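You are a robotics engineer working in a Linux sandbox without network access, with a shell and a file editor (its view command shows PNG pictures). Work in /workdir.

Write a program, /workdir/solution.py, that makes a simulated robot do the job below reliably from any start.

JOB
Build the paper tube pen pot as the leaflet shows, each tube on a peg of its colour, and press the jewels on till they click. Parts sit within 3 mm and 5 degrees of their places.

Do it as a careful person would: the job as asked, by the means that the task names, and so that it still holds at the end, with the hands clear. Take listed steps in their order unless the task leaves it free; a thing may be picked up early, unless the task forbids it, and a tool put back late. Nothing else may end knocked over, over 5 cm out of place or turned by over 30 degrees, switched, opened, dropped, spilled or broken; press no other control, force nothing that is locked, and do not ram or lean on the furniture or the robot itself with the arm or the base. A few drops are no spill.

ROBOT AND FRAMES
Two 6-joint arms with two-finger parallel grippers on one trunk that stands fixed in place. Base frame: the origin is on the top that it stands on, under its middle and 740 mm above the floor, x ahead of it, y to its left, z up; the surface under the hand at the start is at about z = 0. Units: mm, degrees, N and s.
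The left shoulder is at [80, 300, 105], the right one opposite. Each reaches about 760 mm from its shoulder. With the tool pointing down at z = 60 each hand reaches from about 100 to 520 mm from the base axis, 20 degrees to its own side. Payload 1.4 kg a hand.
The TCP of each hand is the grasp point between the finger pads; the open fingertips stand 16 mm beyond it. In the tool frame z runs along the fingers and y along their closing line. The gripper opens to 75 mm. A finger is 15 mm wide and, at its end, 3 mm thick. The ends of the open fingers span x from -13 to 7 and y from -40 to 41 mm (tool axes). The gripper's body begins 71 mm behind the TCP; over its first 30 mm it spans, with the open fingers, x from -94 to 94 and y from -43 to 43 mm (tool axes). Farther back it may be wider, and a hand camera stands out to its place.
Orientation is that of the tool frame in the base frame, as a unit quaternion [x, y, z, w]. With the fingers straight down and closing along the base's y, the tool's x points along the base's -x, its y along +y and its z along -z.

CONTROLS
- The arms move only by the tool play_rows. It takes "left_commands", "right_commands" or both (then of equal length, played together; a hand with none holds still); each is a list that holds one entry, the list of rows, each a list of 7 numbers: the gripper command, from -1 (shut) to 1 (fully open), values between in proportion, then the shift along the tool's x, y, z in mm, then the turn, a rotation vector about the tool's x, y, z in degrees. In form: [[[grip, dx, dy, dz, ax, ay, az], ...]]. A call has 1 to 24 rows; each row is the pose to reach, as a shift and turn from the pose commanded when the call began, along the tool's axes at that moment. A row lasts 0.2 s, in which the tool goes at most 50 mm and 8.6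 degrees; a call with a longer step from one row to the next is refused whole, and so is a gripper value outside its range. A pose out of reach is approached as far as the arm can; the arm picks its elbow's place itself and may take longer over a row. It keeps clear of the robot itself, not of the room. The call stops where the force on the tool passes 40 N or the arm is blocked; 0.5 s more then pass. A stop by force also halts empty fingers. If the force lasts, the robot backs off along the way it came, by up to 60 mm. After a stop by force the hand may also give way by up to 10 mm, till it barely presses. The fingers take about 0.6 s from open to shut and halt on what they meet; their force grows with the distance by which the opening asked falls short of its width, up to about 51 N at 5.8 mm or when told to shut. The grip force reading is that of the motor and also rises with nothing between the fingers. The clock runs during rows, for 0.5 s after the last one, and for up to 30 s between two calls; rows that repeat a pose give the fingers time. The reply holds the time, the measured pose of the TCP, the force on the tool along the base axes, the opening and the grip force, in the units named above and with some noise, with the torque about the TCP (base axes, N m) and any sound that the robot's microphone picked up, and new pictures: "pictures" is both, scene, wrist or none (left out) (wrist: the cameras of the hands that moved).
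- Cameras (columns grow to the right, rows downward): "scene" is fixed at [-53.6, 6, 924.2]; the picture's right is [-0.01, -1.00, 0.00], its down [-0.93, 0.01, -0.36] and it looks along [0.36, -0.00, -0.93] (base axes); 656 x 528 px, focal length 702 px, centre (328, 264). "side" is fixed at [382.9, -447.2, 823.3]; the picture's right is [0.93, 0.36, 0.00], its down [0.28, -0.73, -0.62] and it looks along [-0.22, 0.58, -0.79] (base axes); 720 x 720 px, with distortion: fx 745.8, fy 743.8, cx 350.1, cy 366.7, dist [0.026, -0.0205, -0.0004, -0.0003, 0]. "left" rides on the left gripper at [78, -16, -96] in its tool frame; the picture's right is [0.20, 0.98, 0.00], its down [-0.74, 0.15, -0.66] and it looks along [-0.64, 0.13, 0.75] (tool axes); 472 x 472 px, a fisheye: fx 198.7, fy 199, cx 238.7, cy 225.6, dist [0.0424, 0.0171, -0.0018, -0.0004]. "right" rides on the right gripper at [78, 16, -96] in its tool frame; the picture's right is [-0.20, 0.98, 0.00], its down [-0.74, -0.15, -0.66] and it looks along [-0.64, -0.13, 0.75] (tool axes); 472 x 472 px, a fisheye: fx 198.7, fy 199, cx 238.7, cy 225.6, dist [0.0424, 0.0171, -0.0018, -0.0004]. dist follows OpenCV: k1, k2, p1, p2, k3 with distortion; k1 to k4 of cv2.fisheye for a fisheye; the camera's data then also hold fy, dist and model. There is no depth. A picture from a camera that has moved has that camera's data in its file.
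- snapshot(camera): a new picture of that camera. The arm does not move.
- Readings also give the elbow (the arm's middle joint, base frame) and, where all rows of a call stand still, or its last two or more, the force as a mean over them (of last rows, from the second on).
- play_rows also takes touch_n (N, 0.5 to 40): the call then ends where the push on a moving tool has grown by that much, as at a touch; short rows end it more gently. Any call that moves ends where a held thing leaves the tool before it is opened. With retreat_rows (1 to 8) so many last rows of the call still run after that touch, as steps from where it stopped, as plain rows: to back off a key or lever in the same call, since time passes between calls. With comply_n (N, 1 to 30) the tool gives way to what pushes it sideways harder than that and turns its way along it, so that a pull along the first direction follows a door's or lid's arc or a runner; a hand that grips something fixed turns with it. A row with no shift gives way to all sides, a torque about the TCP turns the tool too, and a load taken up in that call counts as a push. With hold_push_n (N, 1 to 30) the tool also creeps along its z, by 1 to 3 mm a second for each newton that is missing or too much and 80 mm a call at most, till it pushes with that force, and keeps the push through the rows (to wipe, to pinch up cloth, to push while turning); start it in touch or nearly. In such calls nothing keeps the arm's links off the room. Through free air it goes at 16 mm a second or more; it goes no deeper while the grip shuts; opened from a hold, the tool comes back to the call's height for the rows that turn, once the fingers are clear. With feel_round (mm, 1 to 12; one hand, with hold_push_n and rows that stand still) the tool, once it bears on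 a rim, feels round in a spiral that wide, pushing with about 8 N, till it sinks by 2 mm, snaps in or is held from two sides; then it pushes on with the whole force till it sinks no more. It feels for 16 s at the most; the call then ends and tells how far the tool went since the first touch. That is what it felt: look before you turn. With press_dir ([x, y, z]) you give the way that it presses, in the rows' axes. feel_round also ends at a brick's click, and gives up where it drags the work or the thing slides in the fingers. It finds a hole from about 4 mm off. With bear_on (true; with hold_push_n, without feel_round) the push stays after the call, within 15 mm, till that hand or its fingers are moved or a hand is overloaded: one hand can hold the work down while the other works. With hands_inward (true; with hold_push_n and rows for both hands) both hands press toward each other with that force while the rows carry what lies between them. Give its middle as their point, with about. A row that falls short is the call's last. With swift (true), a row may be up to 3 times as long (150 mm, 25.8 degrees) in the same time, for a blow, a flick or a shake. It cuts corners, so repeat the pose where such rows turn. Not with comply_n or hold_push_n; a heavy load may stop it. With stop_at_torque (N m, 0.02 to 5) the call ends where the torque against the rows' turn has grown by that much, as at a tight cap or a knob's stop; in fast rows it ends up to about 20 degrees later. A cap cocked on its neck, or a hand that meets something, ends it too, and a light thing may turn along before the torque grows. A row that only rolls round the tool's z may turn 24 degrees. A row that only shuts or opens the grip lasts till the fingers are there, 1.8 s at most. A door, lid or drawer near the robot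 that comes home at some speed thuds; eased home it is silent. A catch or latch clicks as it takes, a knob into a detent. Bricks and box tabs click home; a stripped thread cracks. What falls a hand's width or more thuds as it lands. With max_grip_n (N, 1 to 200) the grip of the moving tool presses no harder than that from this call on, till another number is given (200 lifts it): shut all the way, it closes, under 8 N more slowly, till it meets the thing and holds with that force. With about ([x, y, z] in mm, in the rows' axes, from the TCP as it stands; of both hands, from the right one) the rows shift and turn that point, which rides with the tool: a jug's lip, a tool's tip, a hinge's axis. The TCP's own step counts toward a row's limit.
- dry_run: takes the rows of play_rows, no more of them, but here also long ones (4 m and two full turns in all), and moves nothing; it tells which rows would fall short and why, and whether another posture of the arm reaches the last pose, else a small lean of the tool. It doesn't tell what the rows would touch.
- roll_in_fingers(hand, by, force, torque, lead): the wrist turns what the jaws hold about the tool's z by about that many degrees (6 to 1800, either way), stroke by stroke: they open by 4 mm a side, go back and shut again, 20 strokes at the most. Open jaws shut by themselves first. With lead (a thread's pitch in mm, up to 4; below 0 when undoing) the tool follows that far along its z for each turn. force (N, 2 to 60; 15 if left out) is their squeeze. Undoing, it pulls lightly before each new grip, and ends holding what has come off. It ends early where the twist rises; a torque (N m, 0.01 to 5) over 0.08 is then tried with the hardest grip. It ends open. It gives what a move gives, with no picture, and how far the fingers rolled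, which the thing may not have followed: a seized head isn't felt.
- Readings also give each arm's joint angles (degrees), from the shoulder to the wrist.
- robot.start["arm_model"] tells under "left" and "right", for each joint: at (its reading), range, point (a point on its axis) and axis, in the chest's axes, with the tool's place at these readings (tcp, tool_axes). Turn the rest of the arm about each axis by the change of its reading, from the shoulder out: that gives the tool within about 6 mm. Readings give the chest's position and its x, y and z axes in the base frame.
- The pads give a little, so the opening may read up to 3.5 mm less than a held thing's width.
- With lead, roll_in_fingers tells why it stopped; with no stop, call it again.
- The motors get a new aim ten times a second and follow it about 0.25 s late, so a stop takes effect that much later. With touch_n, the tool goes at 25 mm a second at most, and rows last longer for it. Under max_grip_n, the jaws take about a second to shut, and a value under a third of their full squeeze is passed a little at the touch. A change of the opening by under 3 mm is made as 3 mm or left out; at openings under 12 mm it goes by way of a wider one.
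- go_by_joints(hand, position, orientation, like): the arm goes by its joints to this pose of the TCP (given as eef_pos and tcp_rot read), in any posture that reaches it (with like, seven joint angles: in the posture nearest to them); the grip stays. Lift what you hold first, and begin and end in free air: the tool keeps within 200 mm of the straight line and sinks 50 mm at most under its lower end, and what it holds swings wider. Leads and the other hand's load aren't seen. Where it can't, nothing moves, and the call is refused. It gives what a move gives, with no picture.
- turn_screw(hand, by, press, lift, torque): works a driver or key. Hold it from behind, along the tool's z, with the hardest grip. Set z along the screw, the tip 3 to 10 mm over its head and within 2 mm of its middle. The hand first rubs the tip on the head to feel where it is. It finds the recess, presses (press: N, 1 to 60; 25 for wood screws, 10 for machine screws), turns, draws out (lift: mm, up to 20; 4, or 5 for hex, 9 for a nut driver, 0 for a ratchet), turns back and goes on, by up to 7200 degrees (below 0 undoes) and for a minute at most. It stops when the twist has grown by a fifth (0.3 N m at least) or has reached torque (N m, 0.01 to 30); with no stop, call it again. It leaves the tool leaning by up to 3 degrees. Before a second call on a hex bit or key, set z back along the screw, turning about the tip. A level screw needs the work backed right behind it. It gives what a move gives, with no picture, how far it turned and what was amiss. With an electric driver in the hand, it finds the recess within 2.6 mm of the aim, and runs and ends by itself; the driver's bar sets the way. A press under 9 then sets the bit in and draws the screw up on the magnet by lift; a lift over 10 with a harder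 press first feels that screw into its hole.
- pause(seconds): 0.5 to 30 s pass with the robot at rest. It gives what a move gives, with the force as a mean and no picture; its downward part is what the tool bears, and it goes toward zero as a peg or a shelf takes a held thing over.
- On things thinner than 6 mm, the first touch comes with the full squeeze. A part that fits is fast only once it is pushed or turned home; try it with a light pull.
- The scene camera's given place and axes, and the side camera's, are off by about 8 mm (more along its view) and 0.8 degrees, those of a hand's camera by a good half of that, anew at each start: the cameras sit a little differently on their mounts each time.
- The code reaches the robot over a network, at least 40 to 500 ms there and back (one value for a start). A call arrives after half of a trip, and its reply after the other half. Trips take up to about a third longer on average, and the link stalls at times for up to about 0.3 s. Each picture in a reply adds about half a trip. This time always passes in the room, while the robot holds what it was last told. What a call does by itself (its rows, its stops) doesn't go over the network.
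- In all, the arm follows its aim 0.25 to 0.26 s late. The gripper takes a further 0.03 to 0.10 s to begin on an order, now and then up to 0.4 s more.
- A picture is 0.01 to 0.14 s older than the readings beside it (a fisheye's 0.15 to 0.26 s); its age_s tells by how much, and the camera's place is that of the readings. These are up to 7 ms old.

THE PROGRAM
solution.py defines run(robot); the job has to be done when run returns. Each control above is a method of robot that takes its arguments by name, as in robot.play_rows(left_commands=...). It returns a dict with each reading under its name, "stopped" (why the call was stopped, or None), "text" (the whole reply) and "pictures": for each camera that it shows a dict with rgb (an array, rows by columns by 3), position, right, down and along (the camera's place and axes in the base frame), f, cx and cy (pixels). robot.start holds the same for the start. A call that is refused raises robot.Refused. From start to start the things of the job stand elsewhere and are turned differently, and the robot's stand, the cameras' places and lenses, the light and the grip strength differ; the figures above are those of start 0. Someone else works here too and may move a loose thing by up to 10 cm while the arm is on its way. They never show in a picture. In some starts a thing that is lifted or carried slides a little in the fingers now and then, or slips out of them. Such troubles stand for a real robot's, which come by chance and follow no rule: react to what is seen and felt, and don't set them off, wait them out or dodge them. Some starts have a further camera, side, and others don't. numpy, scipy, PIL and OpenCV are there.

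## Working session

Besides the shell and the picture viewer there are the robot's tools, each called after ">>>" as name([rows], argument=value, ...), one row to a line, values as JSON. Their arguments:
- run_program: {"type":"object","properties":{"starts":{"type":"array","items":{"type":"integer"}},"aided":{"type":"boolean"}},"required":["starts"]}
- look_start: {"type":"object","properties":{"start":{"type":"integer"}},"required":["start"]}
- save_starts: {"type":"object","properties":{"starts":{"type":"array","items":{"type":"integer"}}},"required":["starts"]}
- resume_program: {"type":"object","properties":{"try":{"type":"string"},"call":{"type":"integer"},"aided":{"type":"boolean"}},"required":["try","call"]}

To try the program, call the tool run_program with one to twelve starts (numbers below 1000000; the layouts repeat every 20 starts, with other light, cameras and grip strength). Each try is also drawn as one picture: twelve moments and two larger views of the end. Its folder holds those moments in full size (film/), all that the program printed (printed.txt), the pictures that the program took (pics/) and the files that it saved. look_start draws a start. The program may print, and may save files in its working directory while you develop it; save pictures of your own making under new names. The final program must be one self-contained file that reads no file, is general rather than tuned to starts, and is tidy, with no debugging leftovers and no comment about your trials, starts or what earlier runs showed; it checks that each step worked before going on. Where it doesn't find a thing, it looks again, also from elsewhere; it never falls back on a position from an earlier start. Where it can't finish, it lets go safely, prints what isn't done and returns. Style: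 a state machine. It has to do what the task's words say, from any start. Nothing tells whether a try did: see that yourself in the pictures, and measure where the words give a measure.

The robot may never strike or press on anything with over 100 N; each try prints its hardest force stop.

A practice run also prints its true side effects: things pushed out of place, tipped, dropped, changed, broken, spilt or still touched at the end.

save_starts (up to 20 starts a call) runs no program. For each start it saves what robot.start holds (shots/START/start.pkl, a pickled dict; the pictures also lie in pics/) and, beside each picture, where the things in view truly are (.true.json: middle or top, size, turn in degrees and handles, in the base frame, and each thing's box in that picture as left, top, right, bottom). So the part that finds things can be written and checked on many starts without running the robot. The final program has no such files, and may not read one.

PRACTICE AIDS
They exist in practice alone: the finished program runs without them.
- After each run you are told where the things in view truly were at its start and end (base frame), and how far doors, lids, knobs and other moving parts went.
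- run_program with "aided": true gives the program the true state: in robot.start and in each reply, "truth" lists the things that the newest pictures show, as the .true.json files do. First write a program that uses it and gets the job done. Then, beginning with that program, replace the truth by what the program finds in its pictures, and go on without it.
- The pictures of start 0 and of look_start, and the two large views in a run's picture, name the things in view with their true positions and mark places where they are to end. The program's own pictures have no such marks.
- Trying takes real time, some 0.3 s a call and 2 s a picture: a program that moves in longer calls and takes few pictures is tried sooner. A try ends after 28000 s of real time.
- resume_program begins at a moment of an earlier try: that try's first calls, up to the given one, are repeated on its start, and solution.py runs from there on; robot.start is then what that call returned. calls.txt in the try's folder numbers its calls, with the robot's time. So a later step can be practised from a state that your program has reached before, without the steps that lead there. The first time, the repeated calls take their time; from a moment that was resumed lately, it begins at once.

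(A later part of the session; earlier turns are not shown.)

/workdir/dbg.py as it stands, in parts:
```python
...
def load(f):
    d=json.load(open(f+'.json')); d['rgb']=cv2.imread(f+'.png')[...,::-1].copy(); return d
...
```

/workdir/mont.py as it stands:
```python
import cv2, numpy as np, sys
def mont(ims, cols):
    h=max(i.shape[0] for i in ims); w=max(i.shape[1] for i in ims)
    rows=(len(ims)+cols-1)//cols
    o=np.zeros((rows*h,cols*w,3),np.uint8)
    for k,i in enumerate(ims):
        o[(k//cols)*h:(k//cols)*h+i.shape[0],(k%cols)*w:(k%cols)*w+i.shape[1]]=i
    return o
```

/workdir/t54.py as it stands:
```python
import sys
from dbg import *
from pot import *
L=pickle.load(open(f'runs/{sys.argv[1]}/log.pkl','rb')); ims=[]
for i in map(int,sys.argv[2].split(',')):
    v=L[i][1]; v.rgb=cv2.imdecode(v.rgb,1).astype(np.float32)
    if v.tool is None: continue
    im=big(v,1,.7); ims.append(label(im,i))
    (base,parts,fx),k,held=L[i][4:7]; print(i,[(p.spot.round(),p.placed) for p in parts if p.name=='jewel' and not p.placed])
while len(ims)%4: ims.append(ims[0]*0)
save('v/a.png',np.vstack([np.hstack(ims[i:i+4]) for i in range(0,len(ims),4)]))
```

```bash
cd /workdir; for d in runs/039_*; do echo "== $d"; grep -E "TROUBLE|STATE|grid lost|thud|pop|meet the other|SLID" $d/out.txt | cut -c1-170 | head -14; done; grep -v watch runs/039_start184/out.txt | head -60 | cut -c1-200; cat p5_see.py
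```

```text
== runs/039_start167
565s #247    TEXT ['heard: thud', 'stopped in row 14 (right hand): the held thing left the tool; the commanded pose is now the measured one'] [1.4, 1.0, 1.1]
565s #247 TROUBLE in carry Trouble('the right arm was stopped on its way: stopped in row 14 (right hand): the held thing left the tool; the commanded pose is now the meas
568s #249 STATE recover -> search
== runs/039_start172
600s #293 STATE put_down -> choose
== runs/039_start174
== runs/039_start176
258s #111    TEXT ['heard: thud', 'stopped in row 10 (left hand): the held thing left the tool; the commanded pose is now the measured one'] [-0.2, -1.3, 1.0]
258s #111 TROUBLE in carry Trouble('the left arm was stopped on its way: stopped in row 10 (left hand): the held thing left the tool; the commanded pose is now the measur
261s #113 STATE recover -> search
== runs/039_start177
== runs/039_start179
335s #156     watch v147 d=[-0.1 -0.2  1.2  0.2 -0.4 -0.1] gain=0.07 SLID op=18.2 off=[  5.7  -0.8 100.1] tilt=0.5 F=[-0.3, 0.6, -1.5]
337s #157     watch v148 d=[ 0.  0. -0.  0.  0.  0.] gain=0.00 SLID op=18.2 off=[ 4.6 -2.7 99.1] tilt=0.3 F=[0.8, 0.2, 0.2]
338s #158     watch v149 d=[-0. -0. -0. -0. -0. -0.] gain=0.00 SLID op=18.2 off=[  6.9  -2.2 100.8] tilt=0.4 F=[-0.6, -0.1, -0.1]
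341s #159     watch v150 d=[ 0.3 -0.8 -0.3  0.4  0.3 -0.2] gain=0.00 SLID op=18.2 off=[ 3.1 -0.3 48.8] tilt=0.5 F=[0.6, -0.4, 0.4]
342s #160     watch v151 d=[-0.3  0.8  0.3 -0.4 -0.3  0.2] gain=0.00 SLID op=18.2 off=[ 1.5 -0.3 39.9] tilt=0.4 F=[1.8, -0.6, -0.2]
344s #161     watch v152 d=[ 0.  0. -0. -0.  0. -0.] gain=0.00 SLID op=18.2 off=[ 0.2 -0.7 21.2] tilt=0.2 F=[0.9, 0.0, 0.3]
562s #273 TROUBLE in grasp Trouble('the jewel left the fingers') v249
564s #275 STATE recover -> search
640s #312    TEXT ['heard: pop'] [0.5, 0.5, 0.7]
== runs/039_start180
== runs/039_start181
407s #190     watch v178 d=[-0.1 -0.3  0.  -1.5 -3.1 -1.1] gain=0.08 SLID op=25.9 off=[ 2.6 -0.6 35.1] tilt=3.2 F=[-0.1, 0.0, 0.8]
409s #191     watch v179 d=[ 0.3 -0.2 -0.4 -0.   0.2  0.2] gain=0.00 SLID op=25.9 off=[-1.2  1.5 38.6] tilt=0.6 F=[-0.1, 0.0, -1.2]
411s #192     watch v180 d=[-0.   0.   0.1 -0.  -0.  -0.2] gain=0.00 SLID op=25.9 off=[-0.7  0.3 13. ] tilt=0.1 F=[-0.3, 0.2, -0.3]
412s #193     watch v181 d=[-0.3  0.2  0.3  0.1 -0.1  0.2] gain=0.00 SLID op=25.9 off=[-0.5  0.5  1.5] tilt=0.1 F=[-0.1, -0.9, 0.7]
414s #194     watch v182 d=[ 0.1 -0.2 -0.2  0.1  0.   0. ] gain=0.00 SLID op=25.9 off=[-0.4 -0.1  3. ] tilt=0.1 F=[0.4, -0.9, 0.3]
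415s #195     watch v183 d=[ 0.1  0.   0.  -0.3  0.2 -0.1] gain=0.00 SLID op=25.9 off=[-0.5  0.1  1.1] tilt=0.2 F=[1.2, 0.0, 3.6]
460s #216    grid lost 201
472s #223    grid lost 208
== runs/039_start182
== runs/039_start183
583s #258 TROUBLE in approach Trouble("the jewel isn't where it was") v233
586s #260 STATE recover -> search
== runs/039_start184
11s #6    grid lost 0
11s #6    grid lost 1
11s #6    grid lost 2
11s #6    grid lost 3
11s #6    grid lost 4
11s #6    grid lost 5
11s #6    grid lost 6
11s #6    grid lost 7
91s #28 TROUBLE in choose Trouble('no tube for this step is seen') v28
91s #28 STATE recover -> search
111s #34    grid lost 33
112s #35    grid lost 34
114s #36    grid lost 35
116s #37    grid lost 36
== runs/039_start187
576s #264     watch v238 d=[-2.4  0.5  3.1 -0.   1.5 -0. ] gain=0.06 SLID op=16.9 off=[  0.    4.  126.9] tilt=1.2 F=[-0.7, 0.1, -0.4]
576s #264 TROUBLE in carry BadGrip('the jewel slid in the fingers') v238
577s #265     watch v239 d=[-0.  0. -0.  0. -0.  0.] gain=0.00 SLID op=16.9 off=[  0.1   4.1 186.9] tilt=1.3 F=[-0.1, -0.5, -0.5]
577s #265 STATE recover -> put_down
580s #266     watch v240 d=[ 0.  0.  0. -0.  0.  0.] gain=0.00 SLID op=16.9 off=[-0.6 -1.1 80.7] tilt=0.2 F=[0.2, 0.5, 0.2]
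582s #267     watch v241 d=[-0. -0.  0.  0.  0. -0.] gain=0.00 SLID op=16.9 off=[-0.4  0.2 39.5] tilt=0.2 F=[-0.2, 0.1, -0.5]
586s #268     watch v242 d=[ 0.  0. -0. -0. -0. -0.] gain=0.00 SLID op=16.9 off=[-0.7  1.3 -1.8] tilt=0.2 F=[0.5, 1.0, -0.4]
589s #270 STATE put_down -> choose
11s #6    grid lost 0
11s #6    grid lost 1
11s #6    grid lost 2
11s #6    grid lost 3
11s #6    grid lost 4
11s #6    grid lost 5
11s #6    grid lost 6
11s #6    grid lost 7
31s #13 survey [('d', 120, 0, 0, 0), ('r', 159, 150, 0, 0), ('j', 184, -105, 0, 0)] 2 v16
31s #13 CHOOSE right gold tube at [ -39.8 -114.9] cost 0.4 rel 27 pitch 22
80s #22   carry seat 8 turn 330.0
91s #28   placed v28 [ 0.   0.   1.4  0.1 -0.  -0. ] 0.9 True
91s #28 TROUBLE in choose Trouble('no tube for this step is seen') v28
91s #28 STATE recover -> search
111s #34    grid lost 33
112s #35    grid lost 34
114s #36    grid lost 35
116s #37    grid lost 36
118s #38    grid lost 37
119s #39    grid lost 38
122s #40    grid lost 39
123s #41    grid lost 40
128s #43 search [('d', 119, -1, 0, 0), ('r', 158, 150, 0, 0), ('j', 184, -105, 0, 0), ('j', -34, 237, 180, -142)] 3 v41
128s #43 TROUBLE in choose Trouble('no tube for this step is seen') v41
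128s #43 STATE recover -> search
177s #49    grid lost 46
178s #50    grid lost 47
180s #51    grid lost 48
181s #52    grid lost 49
183s #53    grid lost 50
184s #54    grid lost 51
187s #55    grid lost 52
188s #56    grid lost 53
193s #58 search [('d', 120, 0, 0, 0), ('r', 159, 150, 0, 0), ('j', 184, -105, 0, 0)] 2 v54
193s #58 TROUBLE in choose Trouble('no tube for this step is seen') v54
193s #58 STATE recover -> search
240s #64    grid lost 59
241s #65    grid lost 60
244s #66    grid lost 61
245s #67    grid lost 62
247s #68    grid lost 63
248s #69    grid lost 64
250s #70    grid lost 65
251s #71    grid lost 66
256s #73 search [('d', 120, 0, 0, 0), ('r', 159, 152, 0, 0), ('j', 184, -105, 0, 0)] 5 v67
256s #73 CHOOSE right gold tube at [  15.3 -114.8] cost 0.2 rel -7 pitch 22
304s #80   carry seat 2 turn 0.0
315s #86   placed v78 [-0.  -0.  -0.1  0.  -0.1  0. ] 0.91 True
315s #86 TROUBLE in choose Trouble('no tube for this step is seen') v78
315s #86 STATE recover -> search
333s #92    grid lost 83
334s #93    grid lost 84
336s #94    grid lost 85
338s #95    grid lost 86
340s #96    grid lost 87
341s #97    grid lost 88
343s #98    grid lost 89
344s #99    grid lost 90
349s #101 search [('d', 120, 0, 0, 0), ('j', 184, -105, 0, 0), ('j', -36, 237, 180, -24)] 3 v91
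349s #101 TROUBLE in choose Trouble('no tube for this step is seen') v91


# ---------------------------------------------------------------- finding the parts

def redness(c):
    return np.clip((c[..., 0] - np.maximum(c[..., 1], 0.85 * c[..., 2]) * 1.45) / (0.25 * c[..., 0] + 8), 0, 1) * np.clip(
        (c[..., 2] + 4) / (c[..., 1] + 4) * 4 - 2.4, 0, 1)


def goldness(c):
    return np.clip((np.minimum(c[..., 0] * 1.2, c[..., 1]) - c[..., 2] * 1.55) / (0.2 * c[..., 1] + 6), 0, 1)


def warmth(c):
    return np.clip(4 * np.log((c[..., 0] + 8) / (c[..., 2] + 8)) - 1.4, 0, 1)


def purpleness(c):
    return np.clip((np.minimum(c[..., 0], c[..., 2] / 1.25) - c[..., 1] * 1.02) / (0.1 * c[..., 1] + 6), 0, 1)


def blackness(c):
    return np.clip((0.4 - np.ptp(c, axis=-1) / (c.max(-1) + 10)) * 8, 0, 1) * np.clip(3 - 3.3 * c.mean(-1) / c.mean(), 0, 1)


def colour_name(samples):
    gold, purple = goldness(samples).mean(), purpleness(samples).mean()
    return "black" if max(gold, purple) < 0.25 else "gold" if gold > purple else "purple"


def hidden(view, points, posts=()):
    """Which points lie out of the picture, behind the camera's own hand or behind a post."""
    out = ~view.shows(view.project(points))
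    way = points - view.eye
    far = length(way)[:, None]
    if view.tool is not None:
        reach = np.minimum(np.arange(70.0, 175.0, 2.5), far - 1.5)
        x, y, z = np.moveaxis(apply(inverse(view.tool), view.eye + reach[..., None] * (way / far)[:, None]), -1, 0)
        back, thick = finger_at(z)
        across = np.abs(y) - view.opening / 2
        out |= ((z < 17) & (x > back - 1) & (x < FINGER_FRONT + 1)
                & (((across > 0) & (across < thick + 1.5)) | ((z < -52) & (np.abs(y) < 70)))).any(1)
    if len(posts):
        reach = np.minimum(np.arange(3.0, 200.0, 2.5), far)
        out |= (post_gaps(points[:, None] - reach[..., None] * (way / far)[:, None], posts) < 0.4).any(1)
    return out


def contour(part, place, view, posts):
    """The part's outline that the view shows: own points, and their normals in the picture."""
    lines = part.outline(apply(inverse(place), view.eye))
    lines = lines[~hidden(view, apply(place, lines[:, 0]), posts)]
    here, on = (view.project(apply(place, lines[:, 0] + k * lines[:, 1])) for k in (0, 0.1))
    return lines[:, 0], unit(on - here)[:, ::-1] * [1, -1]


def in_sight(part, view, posts):
    return len(contour(part, part.pose, view, posts)[0]) >= 30


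def crispness(part, view, pixels, normals, wide=1.0):
    """How clearly the picture shows an edge (or a light ridge) across these pixels, from 0 to 1."""
    if part.ridge:
        a, b, mid = (sample(view.logs, pixels + s * normals).mean(-1) for s in (2.5, -2.5, 0))
        return np.clip((mid - np.maximum(a, b)) / 0.6, 0, 1)
    a, b, c, d = (sample(view.logs, pixels + s * wide * n) for n in (normals, normals[:, ::-1] * [1, -1]) for s in (1, -1))
    return np.clip((length(a - b) - 0.7 * length(c - d)) / 0.3, 0, 1)


def rate(part, view, posts=()):
    """How well the part's outline, within a pixel or two, lies on the picture."""
    return fit(part, [view], np.array([0.7, 0.7, 0.7, 0, 0, 0]), posts=posts)[1]


def fit(part, views, spread, pivot=None, search=None, posts=()):
    """Lay the part's outline on the pictures; returns its pose and how well it lies, from 0 to 1.

    It may shift and turn by about spread (mm, degrees) along the axes of pivot; search lists such nudges to begin from.
    """
    pivot = part.pose if pivot is None else pivot
    own = inverse(pivot) @ part.pose

    def placed(x):
        return pivot @ nudged(np.eye(4), x) @ own

    x = np.zeros(6)
    if search is not None:
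        rating, count = 0.0, 0
        for view in views:
            points, normals = contour(part, part.pose, view, posts)
            if len(points):
                rating += crispness(part, view, view.project(apply(placed(search), points)), normals, 1.3).sum(1)
                count += len(points)
        x = search[np.argmax(rating / max(count, 1) - 0.03 * length(search / (np.abs(search).max(0) + 1e-6)))]
    first, spread = x, np.maximum(spread, 1e-3)
    steps = np.arange(-4, 4.1, 0.5)
    for width in (2.0, 1.5, 1.0, 0.8, 0.8):
        info, pull, shown = np.diag(spread ** -2.0), (first - x) / spread ** 2, []
        tries = placed(x + np.vstack([np.zeros(6), np.eye(6) * 0.01]))
        for view in views:
            points, normals = contour(part, tries[0], view, posts)
            if not len(points):
                continue
            pixels = view.project(apply(tries, points))
            slopes = ((pixels[1:] - pixels[0]) * normals).sum(-1).T / 0.01
            profile = sample(view.smooth, pixels[0][:, None] + steps[:, None] * normals[:, None])
            if part.ridge:
                signal = np.maximum(profile.mean(-1) - np.median(profile.mean(-1), 1)[:, None], 0)[:, 1:-1]
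            else:
                signal = length(profile[:, 2:] - profile[:, :-2])
            peaks = (signal[:, 1:-1] >= signal[:, 2:]) & (signal[:, 1:-1] > signal[:, :-2])
            merit = peaks * np.sqrt(signal[:, 1:-1]) * np.exp(-(steps[2:-2] / width) ** 2 / 4)
            k, rows = merit.argmax(1) + 1, np.arange(len(points))
            before, peak, after = (signal[rows, k + i] for i in (-1, 0, 1))
            miss = steps[k + 1] + 0.25 * (after - before) / np.maximum(2 * peak - before - after, 1e-3)
            strength = np.clip(peak / (0.15 * profile.mean((1, 2)) + 6) - 0.25, 0, 1) * (merit.max(1) > 0)
            weight = strength / (1 + (miss / (0.7 * width)) ** 2) ** 2 * (1.0 if view.sure else 0.1)
            info, pull = info + slopes.T * weight @ slopes, pull + slopes.T @ (weight * miss)
            shown.append(crispness(part, view, pixels[0], normals))
        if not shown:
            return part.pose, 0.0
        x = x + np.linalg.solve(info, pull)
    shown = np.concatenate(shown)
    return placed(x), shown.sum() / max(len(shown), 20)


class Hold:
    """How a part sits in the fingers, and how crisp each point of its outline looked there."""

    USUAL = np.array([4, 4, 5, 10, 10, 10.0])

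    def __init__(self, part, view, posts):
        self.part, self.pose = part, inverse(view.tool) @ part.pose
        self.points, self.normals = contour(part, part.pose, view, ())
        points = apply(part.pose, self.points)
        self.crisp = np.where(hidden(view, points, posts), 0.7, crispness(part, view, view.project(points), self.normals, 1.3))

    def slide(self, view, posts):
        """The part's pose that explains the picture best, and by how much it beats the known one."""
        part, pads = self.part, view.tool @ PADS
        places = pads @ nudged(np.eye(4), part.slides) @ inverse(PADS) @ self.pose
        seen = ~hidden(view, apply(view.tool @ self.pose, self.points), posts)
        pixels, normals, crisp = view.project(apply(places, self.points[seen])), self.normals[seen], self.crisp[seen]
        telling = np.minimum((pixels * normals).sum(-1).std(0), 3)
        size = length(part.slides / self.USUAL)
        rating = np.minimum(crispness(part, view, pixels, normals, 1.3), crisp) @ telling / max(telling @ crisp, 30) - size / 20
        return places[rating.argmax()], rating.max() - rating[size < 0.45].max()


class Level:
    """Pictures laid on a level plane over the mat, a mm to the pixel."""

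    CORNER = np.array([MAT_U[0] - 20, MAT_V[0] - 20])
    SIZE = (int(LEAFLET_U - CORNER[0]), int(-2 * CORNER[1]))

    def __init__(self, views, z):
        self.z = z
        points = grid(*(c + np.arange(0, n + 3, 4) for c, n in zip(self.CORNER, self.SIZE)), [z])
        shape = (len(np.arange(0, self.SIZE[0] + 3, 4)), -1)
        fine = np.stack(np.meshgrid(*(np.arange(n) / 4 for n in self.SIZE), indexing="ij")[::-1], -1)
        self.images, self.weights = [], []
        for view in views:
            pixels = sample(np.float32(view.project(points).reshape(*shape, 2)), fine)
            steep = (view.eye[2] - z) / length(points - view.eye)
            sharp = np.clip(view.focal[0] * steep / length(points - view.eye) - 0.3, 0, 1)
            self.images.append(sample(view.smooth, pixels))
            self.weights.append(sample(np.float32(sharp.reshape(shape)), fine) * view.shows(pixels)
                                * (sample(view.hand_mask(), pixels) == 0))

    @staticmethod
    def round(image, radius, count):
        """The image shifted to each of count points on a circle."""
        return np.array([cv2.warpAffine(image, np.float32([[1, 0, -v], [0, 1, -u]]), image.shape[1::-1],
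                                        borderMode=cv2.BORDER_REPLICATE) for u, v, _ in circle(radius, 0, count)])

    def peaks(self, ratings, least, apart, weights=None):
        """The places where the pictures' mean rating peaks, the best first."""
        weights = np.array(self.weights if weights is None else weights)
        rating = np.float32((np.array(ratings) * weights).sum(0) / (weights.sum(0) + 0.1))
        found = []
        while rating.max() > least and len(found) < 30:
            at = np.unravel_index(rating.argmax(), rating.shape)
            found.append((np.r_[self.CORNER + at, self.z], rating.max()))
            cv2.circle(rating, (int(at[1]), int(at[0])), apart, 0, -1)
        return found


def spot_tubes(views, foot):
    """Where upright tubes may be: light rings round dark bores."""
    level, ratings = Level(views, foot + TUBE_LEN), []
    for image in level.images:
        light = np.log(image.max(2) + 8)
        rise = level.round(light, (TUBE_R + TUBE_BORE) / 2, 16) - level.round(light, TUBE_BORE - 2.5, 16)
        ratings.append(np.maximum(np.sort(np.clip(rise / 0.4, -1, 1), 0)[1:10].mean(0), 0))
    return level.peaks(ratings, 0.2, 16)


def spot_rims(views):
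    """Where the rim may be: an even ring that stands out from what lies in and round it."""
    level, ratings, weights = Level(views, MAT_Z + RIM_HIGH), [], []
    for image, weight in zip(level.images, level.weights):
        logs, seen = np.log(cv2.GaussianBlur(image, (0, 0), 1) + 12), level.round(weight, 40, 16)
        edges = [length(level.round(logs, r + 2, 16) - level.round(logs, r - 2, 16)) for r in (RIM_HOLE, RIM_R + 2.5)]
        plate = level.round(np.float32(~is_mat_blue(image)), 34, 16) * level.round(np.float32(~is_mat_blue(image)), 47, 16)
        ratings.append((np.clip(np.minimum(*edges) / 0.3, 0, 1) * plate * seen).sum(0) / (seen.sum(0) + 1e-3))
        weights.append(seen.mean(0) * ((seen > 0).mean(0) > 0.5))
    return level.peaks(ratings, 0.45, 40, weights)


def spot_jewels(views):
    """Where jewels may be: small red spots with no red round them."""
    level, ratings = Level(views, MAT_Z + 12), []
    for image in level.images:
        red = cv2.GaussianBlur(np.float32(redness(image)), (0, 0), 3)
        ratings.append(red - np.sort(level.round(red, 17, 12), 0)[-3])
    return level.peaks(ratings, 0.15, 15)


def spot_lumps(views, posts):
    """Where jewels may be that show no red: free places over the mat that are warm in colour from all sides."""
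    points = grid(np.arange(MAT_U[0] + 6, MAT_U[1] - 6, 2), span(MAT_V[1] - 6, 2), [MAT_Z + 11])
    blue = np.sum([is_mat_blue(view.colours(points)) for view in views], 0)
    points = points[(blue < 3) & (post_gaps(points, posts) > 4)]
    seen = np.array([~hidden(view, points, posts) for view in views])
    colours = np.array([view.colours(points) for view in views])
    warm = (seen * (warmth(colours) - is_mat_blue(colours))).sum(0) / (seen.sum(0) + 1)
    points, warm = points[warm > 0.1], warm[warm > 0.1]
    near, found = length(points[:, None] - points) < 7, []
    while (near @ warm).max(initial=0) > 8:
        shares = warm * near[(near @ warm).argmax()]
        found.append((shares @ points / shares.sum(), shares.sum()))
        warm = warm * (length(points - found[-1][0]) > 15)
    return found


def spot_dividers(views):
    """Where the upright divider may be: gold at every height, also above the tubes."""
    levels = [Level(views, MAT_Z + CARD_LEN - k) for k in (6, 20, 45, 70)]
    gold = np.array([[goldness(image) for image in level.images] for level in levels]).min(0)
    weights = np.array([level.weights for level in levels]).min(0) > 0
    return levels[0].peaks([cv2.GaussianBlur(np.float32(g), (0, 0), 2) for g in gold], 0.3, 30, weights)


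def spot_strays(views, colour, posts):
    """Poses in which a tube of this colour may lie or lean: lines through free space that all pictures show so."""
    axes = np.arange(MAT_U[0] - 60, LEAFLET_U, 5), span(MAT_V[1] + 60, 5), MAT_Z + np.arange(0, 115, 5)
    points, tint, count = grid(*axes), 0.0, 0.7
    for view in views:
        pixels = view.project(points)
        seen = view.shows(pixels) & (sample(view.hand_mask(), pixels) == 0)
        image = {"gold": goldness, "black": blackness, "purple": purpleness}[colour](view.smooth)
        tint, count = tint + seen * sample(np.float32(image), pixels), count + seen
    free = (post_gaps(points, posts) > 4) & (points[:, 2] > MAT_Z)
    field, free = (k.reshape([len(a) for a in axes]) for k in (tint / count, free))
    field = (field - gaussian_filter(field, 3.5)) * free
    middles = points[np.argsort(-field.ravel())[:3000]]
    slants = grid(np.arange(0, 360, 10), [0, 10, 20, 32, 45, 58, 70, 80, 90])
    turns = turn(slants[:, :1] * UP) @ turn(slants[:, 1:] * [0, 1, 0])
    rating = 0.0
    for along in np.linspace(-40, 40, 9):
        at = np.round((middles[:, None] + along * turns[:, :, 2] - points[0]) / 5).astype(int)
        rating += field[tuple(np.moveaxis(np.clip(at, 0, np.array(field.shape) - 1), -1, 0))] / 9
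    for _ in range(12):
        m, t = np.unravel_index(rating.argmax(), rating.shape)
        if rating[m, t] > 0.15:
            yield pose(middles[m], turns[t]) @ pose(-TUBE_LEN / 2 * UP)
        rating[length((middles - middles[m]) @ turns[t] * [1, 1, 0.4]) < 15] = 0


def refit(part, views, reach, posts=()):
    """Fit a part that stands on its own, within reach of where it is thought to be; returns how well it lies."""
    shifts = span(reach, max(1.0, reach / 8))
    search = np.unique(nudges(x=shifts, y=shifts, rz=span(4, 2)) * part.free, axis=0)
    part.pose, quality = fit(part, views, 2 * part.free, part.footing, search, posts)
    return quality


def refit_top(card, views):
    """Fit the divider in the pot by its top alone, where the gold ends; returns how clearly pictures of its face show it."""
    top = card.pose @ pose(CARD_LEN * UP)
    corners = np.array([[0, -1, -12], [0, -1, 0], [0, 1, 0], [0, 1, -12]]) * [0, CARD_HALF, 1]
    edge = np.vstack([stretch(a, b, int(length(b - a) / 2.5)) for a, b in zip(corners[:-1], corners[1:])])
    steps = np.array([-3.2, -2, -0.8, 0.8, 2, 3.2])
    band = (edge[:, 0] + steps[:, None, None] * np.cross(edge[:, 1], [1, 0, 0])).reshape(-1, 3)
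    places, rating, weight = top @ nudged(np.eye(4), card.misfits), 0.0, 0.0
    for view in views:
        facing = unit(apply(inverse(top), view.eye))[0]
        gold = goldness(view.colours(apply(places, band - [np.sign(facing) * CARD_THICK / 2, 0, 0])))
        rating += facing ** 2 * gold.reshape(len(places), len(steps), -1).mean(2) @ np.sign(steps) / 3
        weight += facing ** 2
    card.pose = places[rating.argmax()] @ pose(-CARD_LEN * UP)
    return rating.max() / max(weight, 0.2)


def seen_colour(views, points, normals, posts=()):
    """The colour of a surface, from the pictures that face it."""
    samples = [view.colours(points[~hidden(view, points, posts) & ((unit(view.eye - points) * normals).sum(1) > 0.3)])
               for view in views]
    samples = np.vstack(samples)
    return colour_name(samples) if len(samples) > 5 else None


def tube_colour(tube, views, posts=()):
    sides = circle(1, 0, 16)
    points = np.vstack([circle((TUBE_R + TUBE_BORE) / 2, TUBE_LEN, 16)] + [TUBE_R * sides + z * UP for z in (84, 76)])
    normals = np.vstack([np.tile(UP, (16, 1)), sides, sides])
    return seen_colour(views, apply(tube.pose, points), normals @ tube.pose[:3, :3].T, posts)


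def find_base(views):
    """The base with its pegs' colours, its slot along its own y; None if it isn't seen."""
    base = Base(pose([0, 0, MAT_Z]))
    quality = refit(base, views, 6)
    cap = np.vstack([circle(2, 0, 6), circle(4.5, -3, 12)]) + (PEG_Z - BASE_Z) * UP
    normals = unit(np.vstack([np.tile(UP, (6, 1)), circle(1, 0.5, 12)]))
    base.peg_colours = [seen_colour(views, peg + cap, normals) for peg in base.pegs()]
    if base.peg_colours[0] == base.peg_colours[-1] == "gold":
        base.pose, base.peg_colours = base.pose @ spun(90.0), base.peg_colours[3:] + base.peg_colours[:3]
    return base if quality > 0.08 and all(base.peg_colours.count(c) == 4 for c in COLOURS) else None


def find_tubes(views, posts):
    """The tubes that stand beside the base, then those on it, the clearest first; posts() tells what may hide them."""
    for foot in (MAT_Z, BASE_Z):
        for spot, _ in spot_tubes(views, foot):
            tube = Tube(pose(spot - TUBE_LEN * UP))
            if (np.abs(spot[:2]).max() < BASE_HALF) == (foot == BASE_Z) and refit(tube, views, 2, posts()) > 0.66:
                tube.colour = tube_colour(tube, views, posts())
                if tube.colour:
                    yield tube


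def find_stray(views, colour, posts):
    """The tube of this colour that has fallen somewhere; None if it isn't seen."""
    best, least = None, 0.74
    for place in spot_strays(views, colour, posts):
        tube = Tube(place, colour)
        for reach in (9.0, 5.0, 2.5):
            shifts, turns = span(reach, reach / 2), span(reach, reach)
            tube.pose, quality = fit(tube, views, np.array([2, 2, 3, 3, 3, 0]), tube.pose @ pose(TUBE_LEN / 2 * UP),
                                     nudges(x=shifts, y=shifts, z=shifts, rx=turns, ry=turns), posts)
        if quality > least and post_gaps(tube.middle[None], posts)[0] > 2:
            best, least = tube, quality
        if least > 0.85:
            break
    return best


def find_rims(views, posts):
    for spot, _ in spot_rims(views):
        rim = Rim(pose(spot - RIM_HIGH * UP))
        if np.abs(spot[:2]).max() > BASE_HALF + 30 and refit(rim, views, 4, posts()) > 0.55:
            turn_to_studs(rim, views)
            yield rim


def find_dividers(views, posts):
    for spot, _ in spot_dividers(views):
        card = Divider(pose([*spot[:2], MAT_Z]))
        tries = []
        for angle in np.arange(0, 180, 15.0):
            card.pose = pose([*spot[:2], MAT_Z]) @ spun(angle)
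            tries.append(fit(card, views, np.array([2, 2, 0, 0, 0, 3]), search=nudges(x=span(12, 2), y=span(26, 2)),
                             posts=posts()))
        card.pose, quality = max(tries, key=lambda t: t[1])
        if quality > 0.55:
            yield card


def stone_misfit(jewel, views, posts):
    """From 0 to 1, how much of the jewel's stone isn't red in the pictures, and how much of its collar is."""
    rings = [(2.2, 16, 0, 1), (5.2, 14.5, 0.9, 0.45), (6.4, 12, 0.9, 0.45), (8.8, 5, 1, 0), (8.8, 2, 1, 0), (5.5, 0, 0, -1)]
    own = np.vstack([circle(radius, z, 12) for radius, z, _, _ in rings])
    points, stone = apply(jewel.pose, own), own[:, 2] > JEWEL_COLLAR
    normals = np.vstack([circle(out, up, 12) for _, _, out, up in rings]) @ jewel.pose[:3, :3].T
    wrong, weight = 0.0, 0.0
    for view in views:
        facing = np.maximum((unit(view.eye - points) * normals).sum(1) - 0.3, 0) * ~hidden(view, points, posts)
        wrong, weight = wrong + facing * np.abs(redness(view.colours(points)) - stone), weight + facing
    return sum(wrong[k].sum() / (weight[k].sum() + 2) for k in (stone, ~stone)) / 2


def jewel_at(spot, views, posts):
    """The jewel that rests here, standing, on its head or on its side; None if none does."""
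    best, least = None, 0.4
    for heading, tilt in np.vstack([[[0, 0], [0, 180]], grid(np.arange(0, 360, 30), JEWEL_LIES)]):
        jewel = Jewel(Jewel.laid(np.r_[spot[:2], MAT_Z], turn(heading * UP) @ turn([0, tilt, 0])))
        rating = refit(jewel, views, 4, posts) - stone_misfit(jewel, views, posts) - 0.05 * jewel.fallen
        if rating > least:
            best, least = jewel, rating
        if least > 0.8 and not best.fallen:
            break
    return best


def find_jewels(views, posts):
    for spots in (lambda: spot_jewels(views), lambda: spot_lumps(views, posts())):
        for spot, _ in spots():
            if post_gaps(spot[None], posts())[0] > 0:
                yield from filter(None, [jewel_at(spot, views, posts())])


def turn_to_studs(rim, views, most=45.0, free=(0, 1, 2, 3), posts=()):
    """Turn the rim's pose about its axis so that its free studs lie on those in the pictures, if these show any."""
    angles = span(most, 0.25)
    studs = STUDS[list(free)] + 2 * UP
    patch = np.vstack([[0, 0, 0], circle(1.2, 0, 6), circle(2.4, 0, 8)])
    rating, count = np.zeros(len(angles)), np.zeros(len(angles))
    for view in views:
        places = apply(rim.pose @ spun(angles), studs)
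        seen = ~hidden(view, places.reshape(-1, 3), posts).reshape(places.shape[:2])
        on, by = (view.colours(places[:, :, None] + k @ rim.pose[:3, :3].T) for k in (patch, circle(7, -2, 8)))
        yellow = [np.log((c[..., 0] + c[..., 1] + 20) / (2 * c[..., 2] + 20)) for c in (on, by)]
        rating += (np.clip(yellow[0].mean(-1) - np.median(yellow[1], -1), -0.2, 1) * seen).sum(1)
        count += seen.sum(1)
    rating /= np.maximum(count, 1) + 0.5
    near = np.abs(angles - angles[rating.argmax()]) < 6
    weight = np.maximum(rating - 0.5 * rating.max(), 0) * near + 1e-9
    if rating.max() > 0.12:
        rim.pose = rim.pose @ spun(angles @ weight / weight.sum())
    return rating.max()
```

```bash
cd /workdir && sed -n '/#300/,$p' runs/039_start179/out.txt | cut -c1-170; python - <<'E'
import pickle,numpy as np
np.set_printoptions(suppress=True,precision=2,linewidth=200)
M=pickle.load(open('/workdir/runs/039_start179/moves.pkl','rb'))
for m in M:
    if 305<=m[0]<=330:
        r=m[4];n=m[2]; print(m[0],m[1],np.array(m[3][n+'_commands'][0][-1]),r[n+'_eef_pos'],r[n+'_contact_force'],r[n+'_ft_torque'],r[n+'_opening'],r.get('heard'))
E
cat dbg.py | head -60; ls runs/039_start184/pics | head -20
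```

```text
623s #300    TEXT [] [0.0, 1.4, 12.1]
625s #301    TEXT [] [0.6, 2.2, 17.3]
626s #302    TEXT [] [-1.3, 2.7, 21.6]
629s #304     watch v270 d=[ 0. -0.  0.  0.  0.  0.] gain=0.00 op=16.9 off=[-0.6  3.3  5. ] tilt=0.7 F=[-0.3, -0.3, -0.5]
629s #304       rim [  1.5   1.3   0.3   0.    0.  -88.8] off [-0.6  3.4  4.9]
630s #305     watch v271 d=[0. 0. 0. 0. 0. 0.] gain=0.00 op=16.9 off=[1.  1.7 8.2] tilt=0.7 F=[-0.9, -0.2, -0.9]
630s #305       rim [  1.8   1.    0.1   0.    0.  -88.8] off [0.8 2.  8.4]
631s #306     watch v272 d=[-0. -0. -0. -0.  0.  0.] gain=0.00 op=16.9 off=[-1.2 -0.   7.1] tilt=0.1 F=[-0.1, -0.5, 0.5]
631s #306       rim [  2.5   1.4   0.4   0.    0.  -88.8] off [-1.9 -0.4  6.9]
633s #307     watch v273 d=[ 0.  0.  0. -0. -0. -0.] gain=0.00 op=16.9 off=[-1.8 -1.6  7.9] tilt=0.2 F=[0.0, 0.3, -0.3]
633s #307       rim [  2.    0.5  -0.2   0.    0.  -88.8] off [-1.3 -0.7  8.4]
634s #308     watch v274 d=[ 0. -0.  0.  0.  0. -0.] gain=0.00 op=16.9 off=[-0.1 -0.7  7.5] tilt=0.3 F=[-0.3, 0.0, -0.2]
634s #308       rim [  2.    0.3  -0.2   0.    0.  -88.8] off [-0.1 -0.5  7.5]
635s #309     watch v275 d=[-0.  0. -0. -0.  0. -0.] gain=0.00 op=16.9 off=[ 0.7 -0.6  1.2] tilt=0.1 F=[-0.1, -1.2, 2.2]
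635s #309       rim [  2.6   0.5   0.3   0.    0.  -88.8] off [ 0.2 -0.8  0.7]
637s #310    TEXT [] [-0.4, 0.6, 10.6]
639s #311    TEXT ['heard: snap'] [-0.1, 0.5, 14.4]
640s #312    TEXT ['heard: pop'] [0.5, 0.5, 0.7]
642s #313     watch v276 d=[-0.  0. -0. -0. -0. -0.] gain=0.00 op=16.9 off=[-1.1  1.7 14.9] tilt=0.5 F=[0.2, 0.1, -0.5]
642s #313       rim [  2.    0.2   0.2   0.    0.  -88.5] off [-0.4  1.9 15. ]
643s #314     watch v277 d=[-0.  0.  0.  0.  0.  0.] gain=0.01 op=16.9 off=[-0.5  1.8 15.9] tilt=0.4 F=[0.4, 0.3, -1.1]
643s #314       rim [  1.5  -0.6  -0.4   0.    0.  -89.5] off [-0.5  3.  16.6]
644s #315     watch v278 d=[ 0. -0.  0. -0.  0. -0.] gain=0.01 op=16.9 off=[ 0.4  0.5 16.6] tilt=0.1 F=[-1.2, -0.3, -1.5]
644s #315       rim [  2.    0.1   0.1   0.    0.  -88.5] off [ 0.3 -0.7 16.1]
645s #316     watch v279 d=[ 0.  0.  0. -0.  0. -0.] gain=0.00 op=16.9 off=[ 1.2 -1.2  8.4] tilt=0.1 F=[1.2, 0.0, -1.0]
645s #316       rim [  1.7  -0.2  -0.    0.    0.  -88.5] off [ 1.5 -0.9  8.5]
646s #317     watch v280 d=[-0.  0.  0.  0. -0.  0.] gain=0.00 op=16.9 off=[-0.3 -1.9  6.6] tilt=0.2 F=[0.8, 0.5, 0.6]
646s #317       rim [  1.6  -0.5  -0.2   0.    0.  -88.5] off [-0.2 -1.6  6.8]
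648s #318    TEXT ["stopped in row 5 (left hand): the force on the tool changed by as much as was asked; the commanded pose now lies on the row's line, as far along as th
648s #318     watch v281 d=[ 0. -0.  0. -0.  0.  0.] gain=0.00 op=16.9 off=[-0.8 -3.2  1.3] tilt=0.3 F=[-0.6, 0.1, 0.1]
648s #318       rim [  0.5  -1.7   0.1   0.    0.  -88.5] off [ 0.3 -2.1  1. ]
650s #319    TEXT [] [-0.3, 1.7, 11.6]
652s #320    TEXT ['heard: snap'] [0.5, 1.5, 14.3]
653s #321       crown v282 [ 0.6 -2.9  0.  -0.  -0.  -1. ] miss 3.6
655s #322       crown v283 [-1.6  0.9  0.   0.  -0.  -0.2] miss 2.0
656s #323       crown v284 [-0.1  0.2  0.   0.   0.  -0.1] miss 0.3
660s #325       crown v285 [-0.2 -0.1  0.   0.  -0.  -0.1] miss 0.3
660s #325   placed v285 [-0.1 -0.1  0.   0.  -0.   0. ] 0.9 True
667s #327 cpu 57
305 press_on [-1.   -4.05  0.48 -0.66 -0.01 -0.7  -0.02] [317.4, 132.9, 146.7] [-0.9, -0.2, -0.9] [0.02, 0.01, -0.04] 16.9 None
306 press_on [-1.   -1.22 -0.67  1.77  0.21 -0.65 -0.15] [316.2, 132.2, 145.4] [-0.1, -0.5, 0.5] [0.01, 0.01, 0.01] 16.9 None
307 press_on [-1.   -0.05  1.87 -0.68  0.02 -0.07 -0.21] [316.9, 132.2, 146.1] [0.0, 0.3, -0.3] [-0.01, 0.0, 0.01] 16.9 None
308 press_on [-1.    0.81  1.17  0.57 -0.21  0.22 -0.22] [318.1, 131.9, 145.3] [-0.3, 0.0, -0.2] [0.03, 0.01, -0.01] 16.9 None
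309 press_on [-1.    3.94  0.05  6.43 -0.12  0.21  0.26] [317.9, 130.9, 139.0] [-0.1, -1.2, 2.2] [0.02, -0.02, 0.02] 16.9 None
310 press_on [-1.    6.44 -2.65  4.14  0.99  1.36 -0.73] [318.1, 130.3, 137.6] [-0.4, 0.6, 10.6] [-0.04, 0.0, -0.01] 16.9 None
311 press_on [-1.    3.22 -1.3   2.08  0.49  0.68 -0.37] [317.8, 130.7, 135.9] [-0.1, 0.5, 14.4] [0.01, 0.03, -0.02] 16.9 snap
312 press_on [-1.   -9.68  3.91 -6.22 -1.48 -2.04  1.11] [318.5, 129.8, 138.9] [0.5, 0.5, 0.7] [-0.02, -0.03, -0.02] 16.9 pop
313 press_on [ -1.    -4.6   -1.8  -14.99   0.01   0.51   0.01] [317.4, 134.3, 153.5] [0.2, 0.1, -0.5] [-0.02, 0.01, -0.02] 16.9 None
314 press_on [-1.   -1.97  0.31 -0.01 -0.14 -0.49  0.09] [317.1, 134.0, 154.4] [0.4, 0.3, -1.1] [0.02, 0.02, -0.02] 16.9 None
315 press_on [-1.   -2.29  0.55  1.91  0.2  -0.29 -0.05] [318.2, 131.1, 154.2] [-1.2, -0.3, -1.5] [-0.01, 0.0, -0.01] 16.9 None
316 press_on [-1.    3.6  -0.36  7.83  0.02  0.03  0.14] [318.5, 130.3, 146.6] [1.2, 0.0, -1.0] [-0.01, -0.02, -0.03] 16.9 None
317 press_on [-1.    0.11 -1.55  1.14 -0.02  0.04  0.21] [316.5, 129.3, 144.8] [0.8, 0.5, 0.6] [-0.01, 0.01, 0.02] 16.9 None
318 press_on [-1.    3.55  0.15  5.81 -0.12  0.04  0.24] [315.9, 127.4, 139.3] [-0.6, 0.1, 0.1] [-0.03, -0.02, 0.0] 16.9 None
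319 press_on [-1.    6.51 -2.71  4.14  1.    1.38 -0.74] [316.7, 127.7, 136.8] [-0.3, 1.7, 11.6] [0.01, 0.06, -0.03] 16.9 None
320 press_on [-1.    3.26 -1.34  2.07  0.5   0.69 -0.37] [317.1, 127.2, 136.5] [0.5, 1.5, 14.3] [0.02, 0.04, 0.0] 16.9 snap
321 press_on [-1.   -9.76  4.01 -6.25 -1.49 -2.06  1.13] [316.5, 127.2, 139.5] [-0.7, -0.9, -1.3] [-0.02, 0.0, -0.01] 16.9 None
322 true_up [-1.    3.01 -1.19 -1.61 -0.5  -0.01 -0.87] [314.9, 131.3, 138.5] [0.6, -0.4, -0.6] [0.01, -0.03, 0.03] 16.9 None
323 true_up [-1.   -0.73  1.44  0.38 -0.1   0.   -0.17] [316.3, 130.9, 138.6] [0.3, -0.6, 0.0] [-0.01, -0.02, -0.03] 16.9 None
324 release [-0.18 -0.   -0.    0.   -0.    0.    0.  ] [317.4, 130.1, 139.8] [-0.4, 0.3, -0.6] [-0.01, 0.0, 0.02] 31.0 None
325 release [ -0.18 -21.18  -0.36 -39.63  -0.01  -0.01  -0.04] [317.8, 130.2, 183.0] [-0.4, 1.0, 0.2] [0.0, -0.01, -0.01] 31.0 None
326 finish [  -0.18  235.01  -55.87 -155.28  -54.15   -0.5   -93.13] [258.4, 411.3, 205.2] [-0.2, 0.3, 0.5] [0.01, 0.01, -0.02] 31.0 None
327 finish [ -0.18  29.77  49.94 -24.1  -14.04  -0.24 -22.89] [204.8, 444.5, 213.6] [0.4, 0.2, -0.2] [-0.01, -0.01, 0.03] 31.0 None
import cv2, json, pickle, numpy as np
from mont import mont
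np.set_printoptions(suppress=True,linewidth=200,precision=2)
def load(f):
    d=json.load(open(f+'.json')); d['rgb']=cv2.imread(f+'.png')[...,::-1].copy(); return d
def save(f,rgb): cv2.imwrite(f,np.ascontiguousarray(np.clip(rgb,0,255).astype(np.uint8)[...,::-1]))
def big(v,sc=2,gam=.75): return (255*(np.clip(cv2.resize(v.rgb,None,fx=sc,fy=sc,interpolation=cv2.INTER_CUBIC),0,255)/255)**gam).astype(np.uint8)
def dots(im,uv,col,sc=2,r=0):
    for p in np.reshape(uv,(-1,2)):
        if np.isfinite(p).all() and abs(p).max()<3000: cv2.circle(im,tuple(np.round((p+.5)*sc-.5).astype(int).tolist()),r,col,-1 if r==0 else 1)
def ortho(v,u0,u1,v0,v1,z,res):
    X,Y=np.meshgrid(np.arange(u1,u0,-res),np.arange(v1,v0,-res),indexing='ij')
    uv=v.project(np.stack([X,Y,np.full(X.shape,z,float)],-1)).astype(np.float32)
    return np.clip(cv2.remap(v.rgb,uv[...,0],uv[...,1],cv2.INTER_CUBIC),0,255).astype(np.uint8)
def label(im,t): cv2.putText(im,str(t),(5,20),0,.6,(255,0,0),2); return im
def start(s): return pickle.load(open(f'/workdir/shots/{s}/start.pkl','rb'))
def truth(s):
    import glob; th={}
    for f in glob.glob(f'/workdir/shots/{s}/pics/*.true.json'):
        for t in json.load(open(f))['things']: th[(t['name'],tuple(t['centre']))]=t
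    return list(th.values())
def tri(obs):
    A=np.zeros((3,3));b=np.zeros(3);R=[]
    for v,p in obs:
        d=v.own_rays(np.array(p,float))@v.pose[:3,:3].T; P=np.eye(3)-np.outer(d,d); A+=P; b+=P@v.eye; R.append((P,v.eye))
    x=np.linalg.solve(A,b); return x,[round(float(np.linalg.norm(P@(x-e))),1) for P,e in R]
def loadlog(f):
    import pot
    L=pickle.load(open(f,'rb')); out=[]
    for l in L:
        v=l[1]; v.rgb=(v.rgb if v.rgb.ndim==3 else cv2.imdecode(v.rgb,1)).astype(np.float32); v.smooth=cv2.GaussianBlur(v.rgb,(0,0),.6); v.logs=np.log(v.smooth+12)
        if not hasattr(v,'tool'): v.tool,v.opening,v.sure=l[2],l[3],True
        v.tag=l[0]; v.extra=l[4:] ; out.append(v)
    return out
def scene(s):
    import pot
    v=pot.View(start(s)['pictures']['scene']); m,e=pot.find_mat(v); return v.at(e),m
def show(v,parts,c=None,sc=4,w=500,posts=(),gam=.7):
    import pot
    im=big(v,sc,gam)
    for p in parts:
        pts,_=pot.contour(p,p.pose,v,posts); dots(im,v.project(pot.apply(p.pose,pts)),(0,255,0),sc,1)
        if p.name=='rim': dots(im,v.project(p.studs()+[0,0,2]),(255,0,0),sc,2)
    if c is None: c=pot.apply(parts[0].pose,parts[0].balls[:,:3]).mean(0) if hasattr(parts[0],'balls') else parts[0].spot
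    p=(v.project(c)*sc).astype(int); x0=np.clip(p[0]-w//2,0,max(0,im.shape[1]-w)); y0=np.clip(p[1]-w//2,0,max(0,im.shape[0]-w))
    return label(im[y0:y0+w,x0:x0+w].copy(),getattr(v,'tag',''))
def plot(series,xr,yr,w=300,h=220,title=''):
    im=np.full((h,w,3),255,np.uint8)
    f=lambda x,y:(int((x-xr[0])/(xr[1]-xr[0])*w),int(h-(y-yr[0])/(yr[1]-yr[0])*h))
    cv2.line(im,f(xr[0],0),f(xr[1],0),(180,180,180)); cv2.line(im,f(0,yr[0]),f(0,yr[1]),(180,180,180)); cv2.rectangle(im,(0,0),(w-1,h-1),(0,0,0))
    for (X,Y),c in zip(series,[(220,0,0),(0,0,220),(0,150,0),(200,120,0)]*5):
        for x,y in zip(X,Y):
            if np.isfinite(x+y): cv2.circle(im,f(np.clip(x,*xr),np.clip(y,*yr)),2,c,-1)
    cv2.putText(im,title,(3,14),0,.45,(0,0,0)); return im
def rd(r,n):
    import pot
    return pot.pose(r[n+'_eef_pos'],pot.Rotation.from_quat(r[n+'_tcp_rot']).as_matrix())
class Lazy:
    def __init__(s,f): s.L=pickle.load(open(f,'rb'))
    def __len__(s): return len(s.L)
000_left.json
000_left.png
000_right.json
000_right.png
000_scene.json
000_scene.png
000_side.json
000_side.png
001_scene.json
001_scene.png
002_side.json
002_side.png
003_left.json
003_left.png
004_left.json
004_left.png
006_left.json
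006_left.png
007_left.json
007_left.png
```

```bash
cd /workdir && python t54.py 039_start184 0,1,2,3,8,9,10,11
```

```text
0 []
1 []
2 []
3 []
8 []
9 []
10 []
11 []
```

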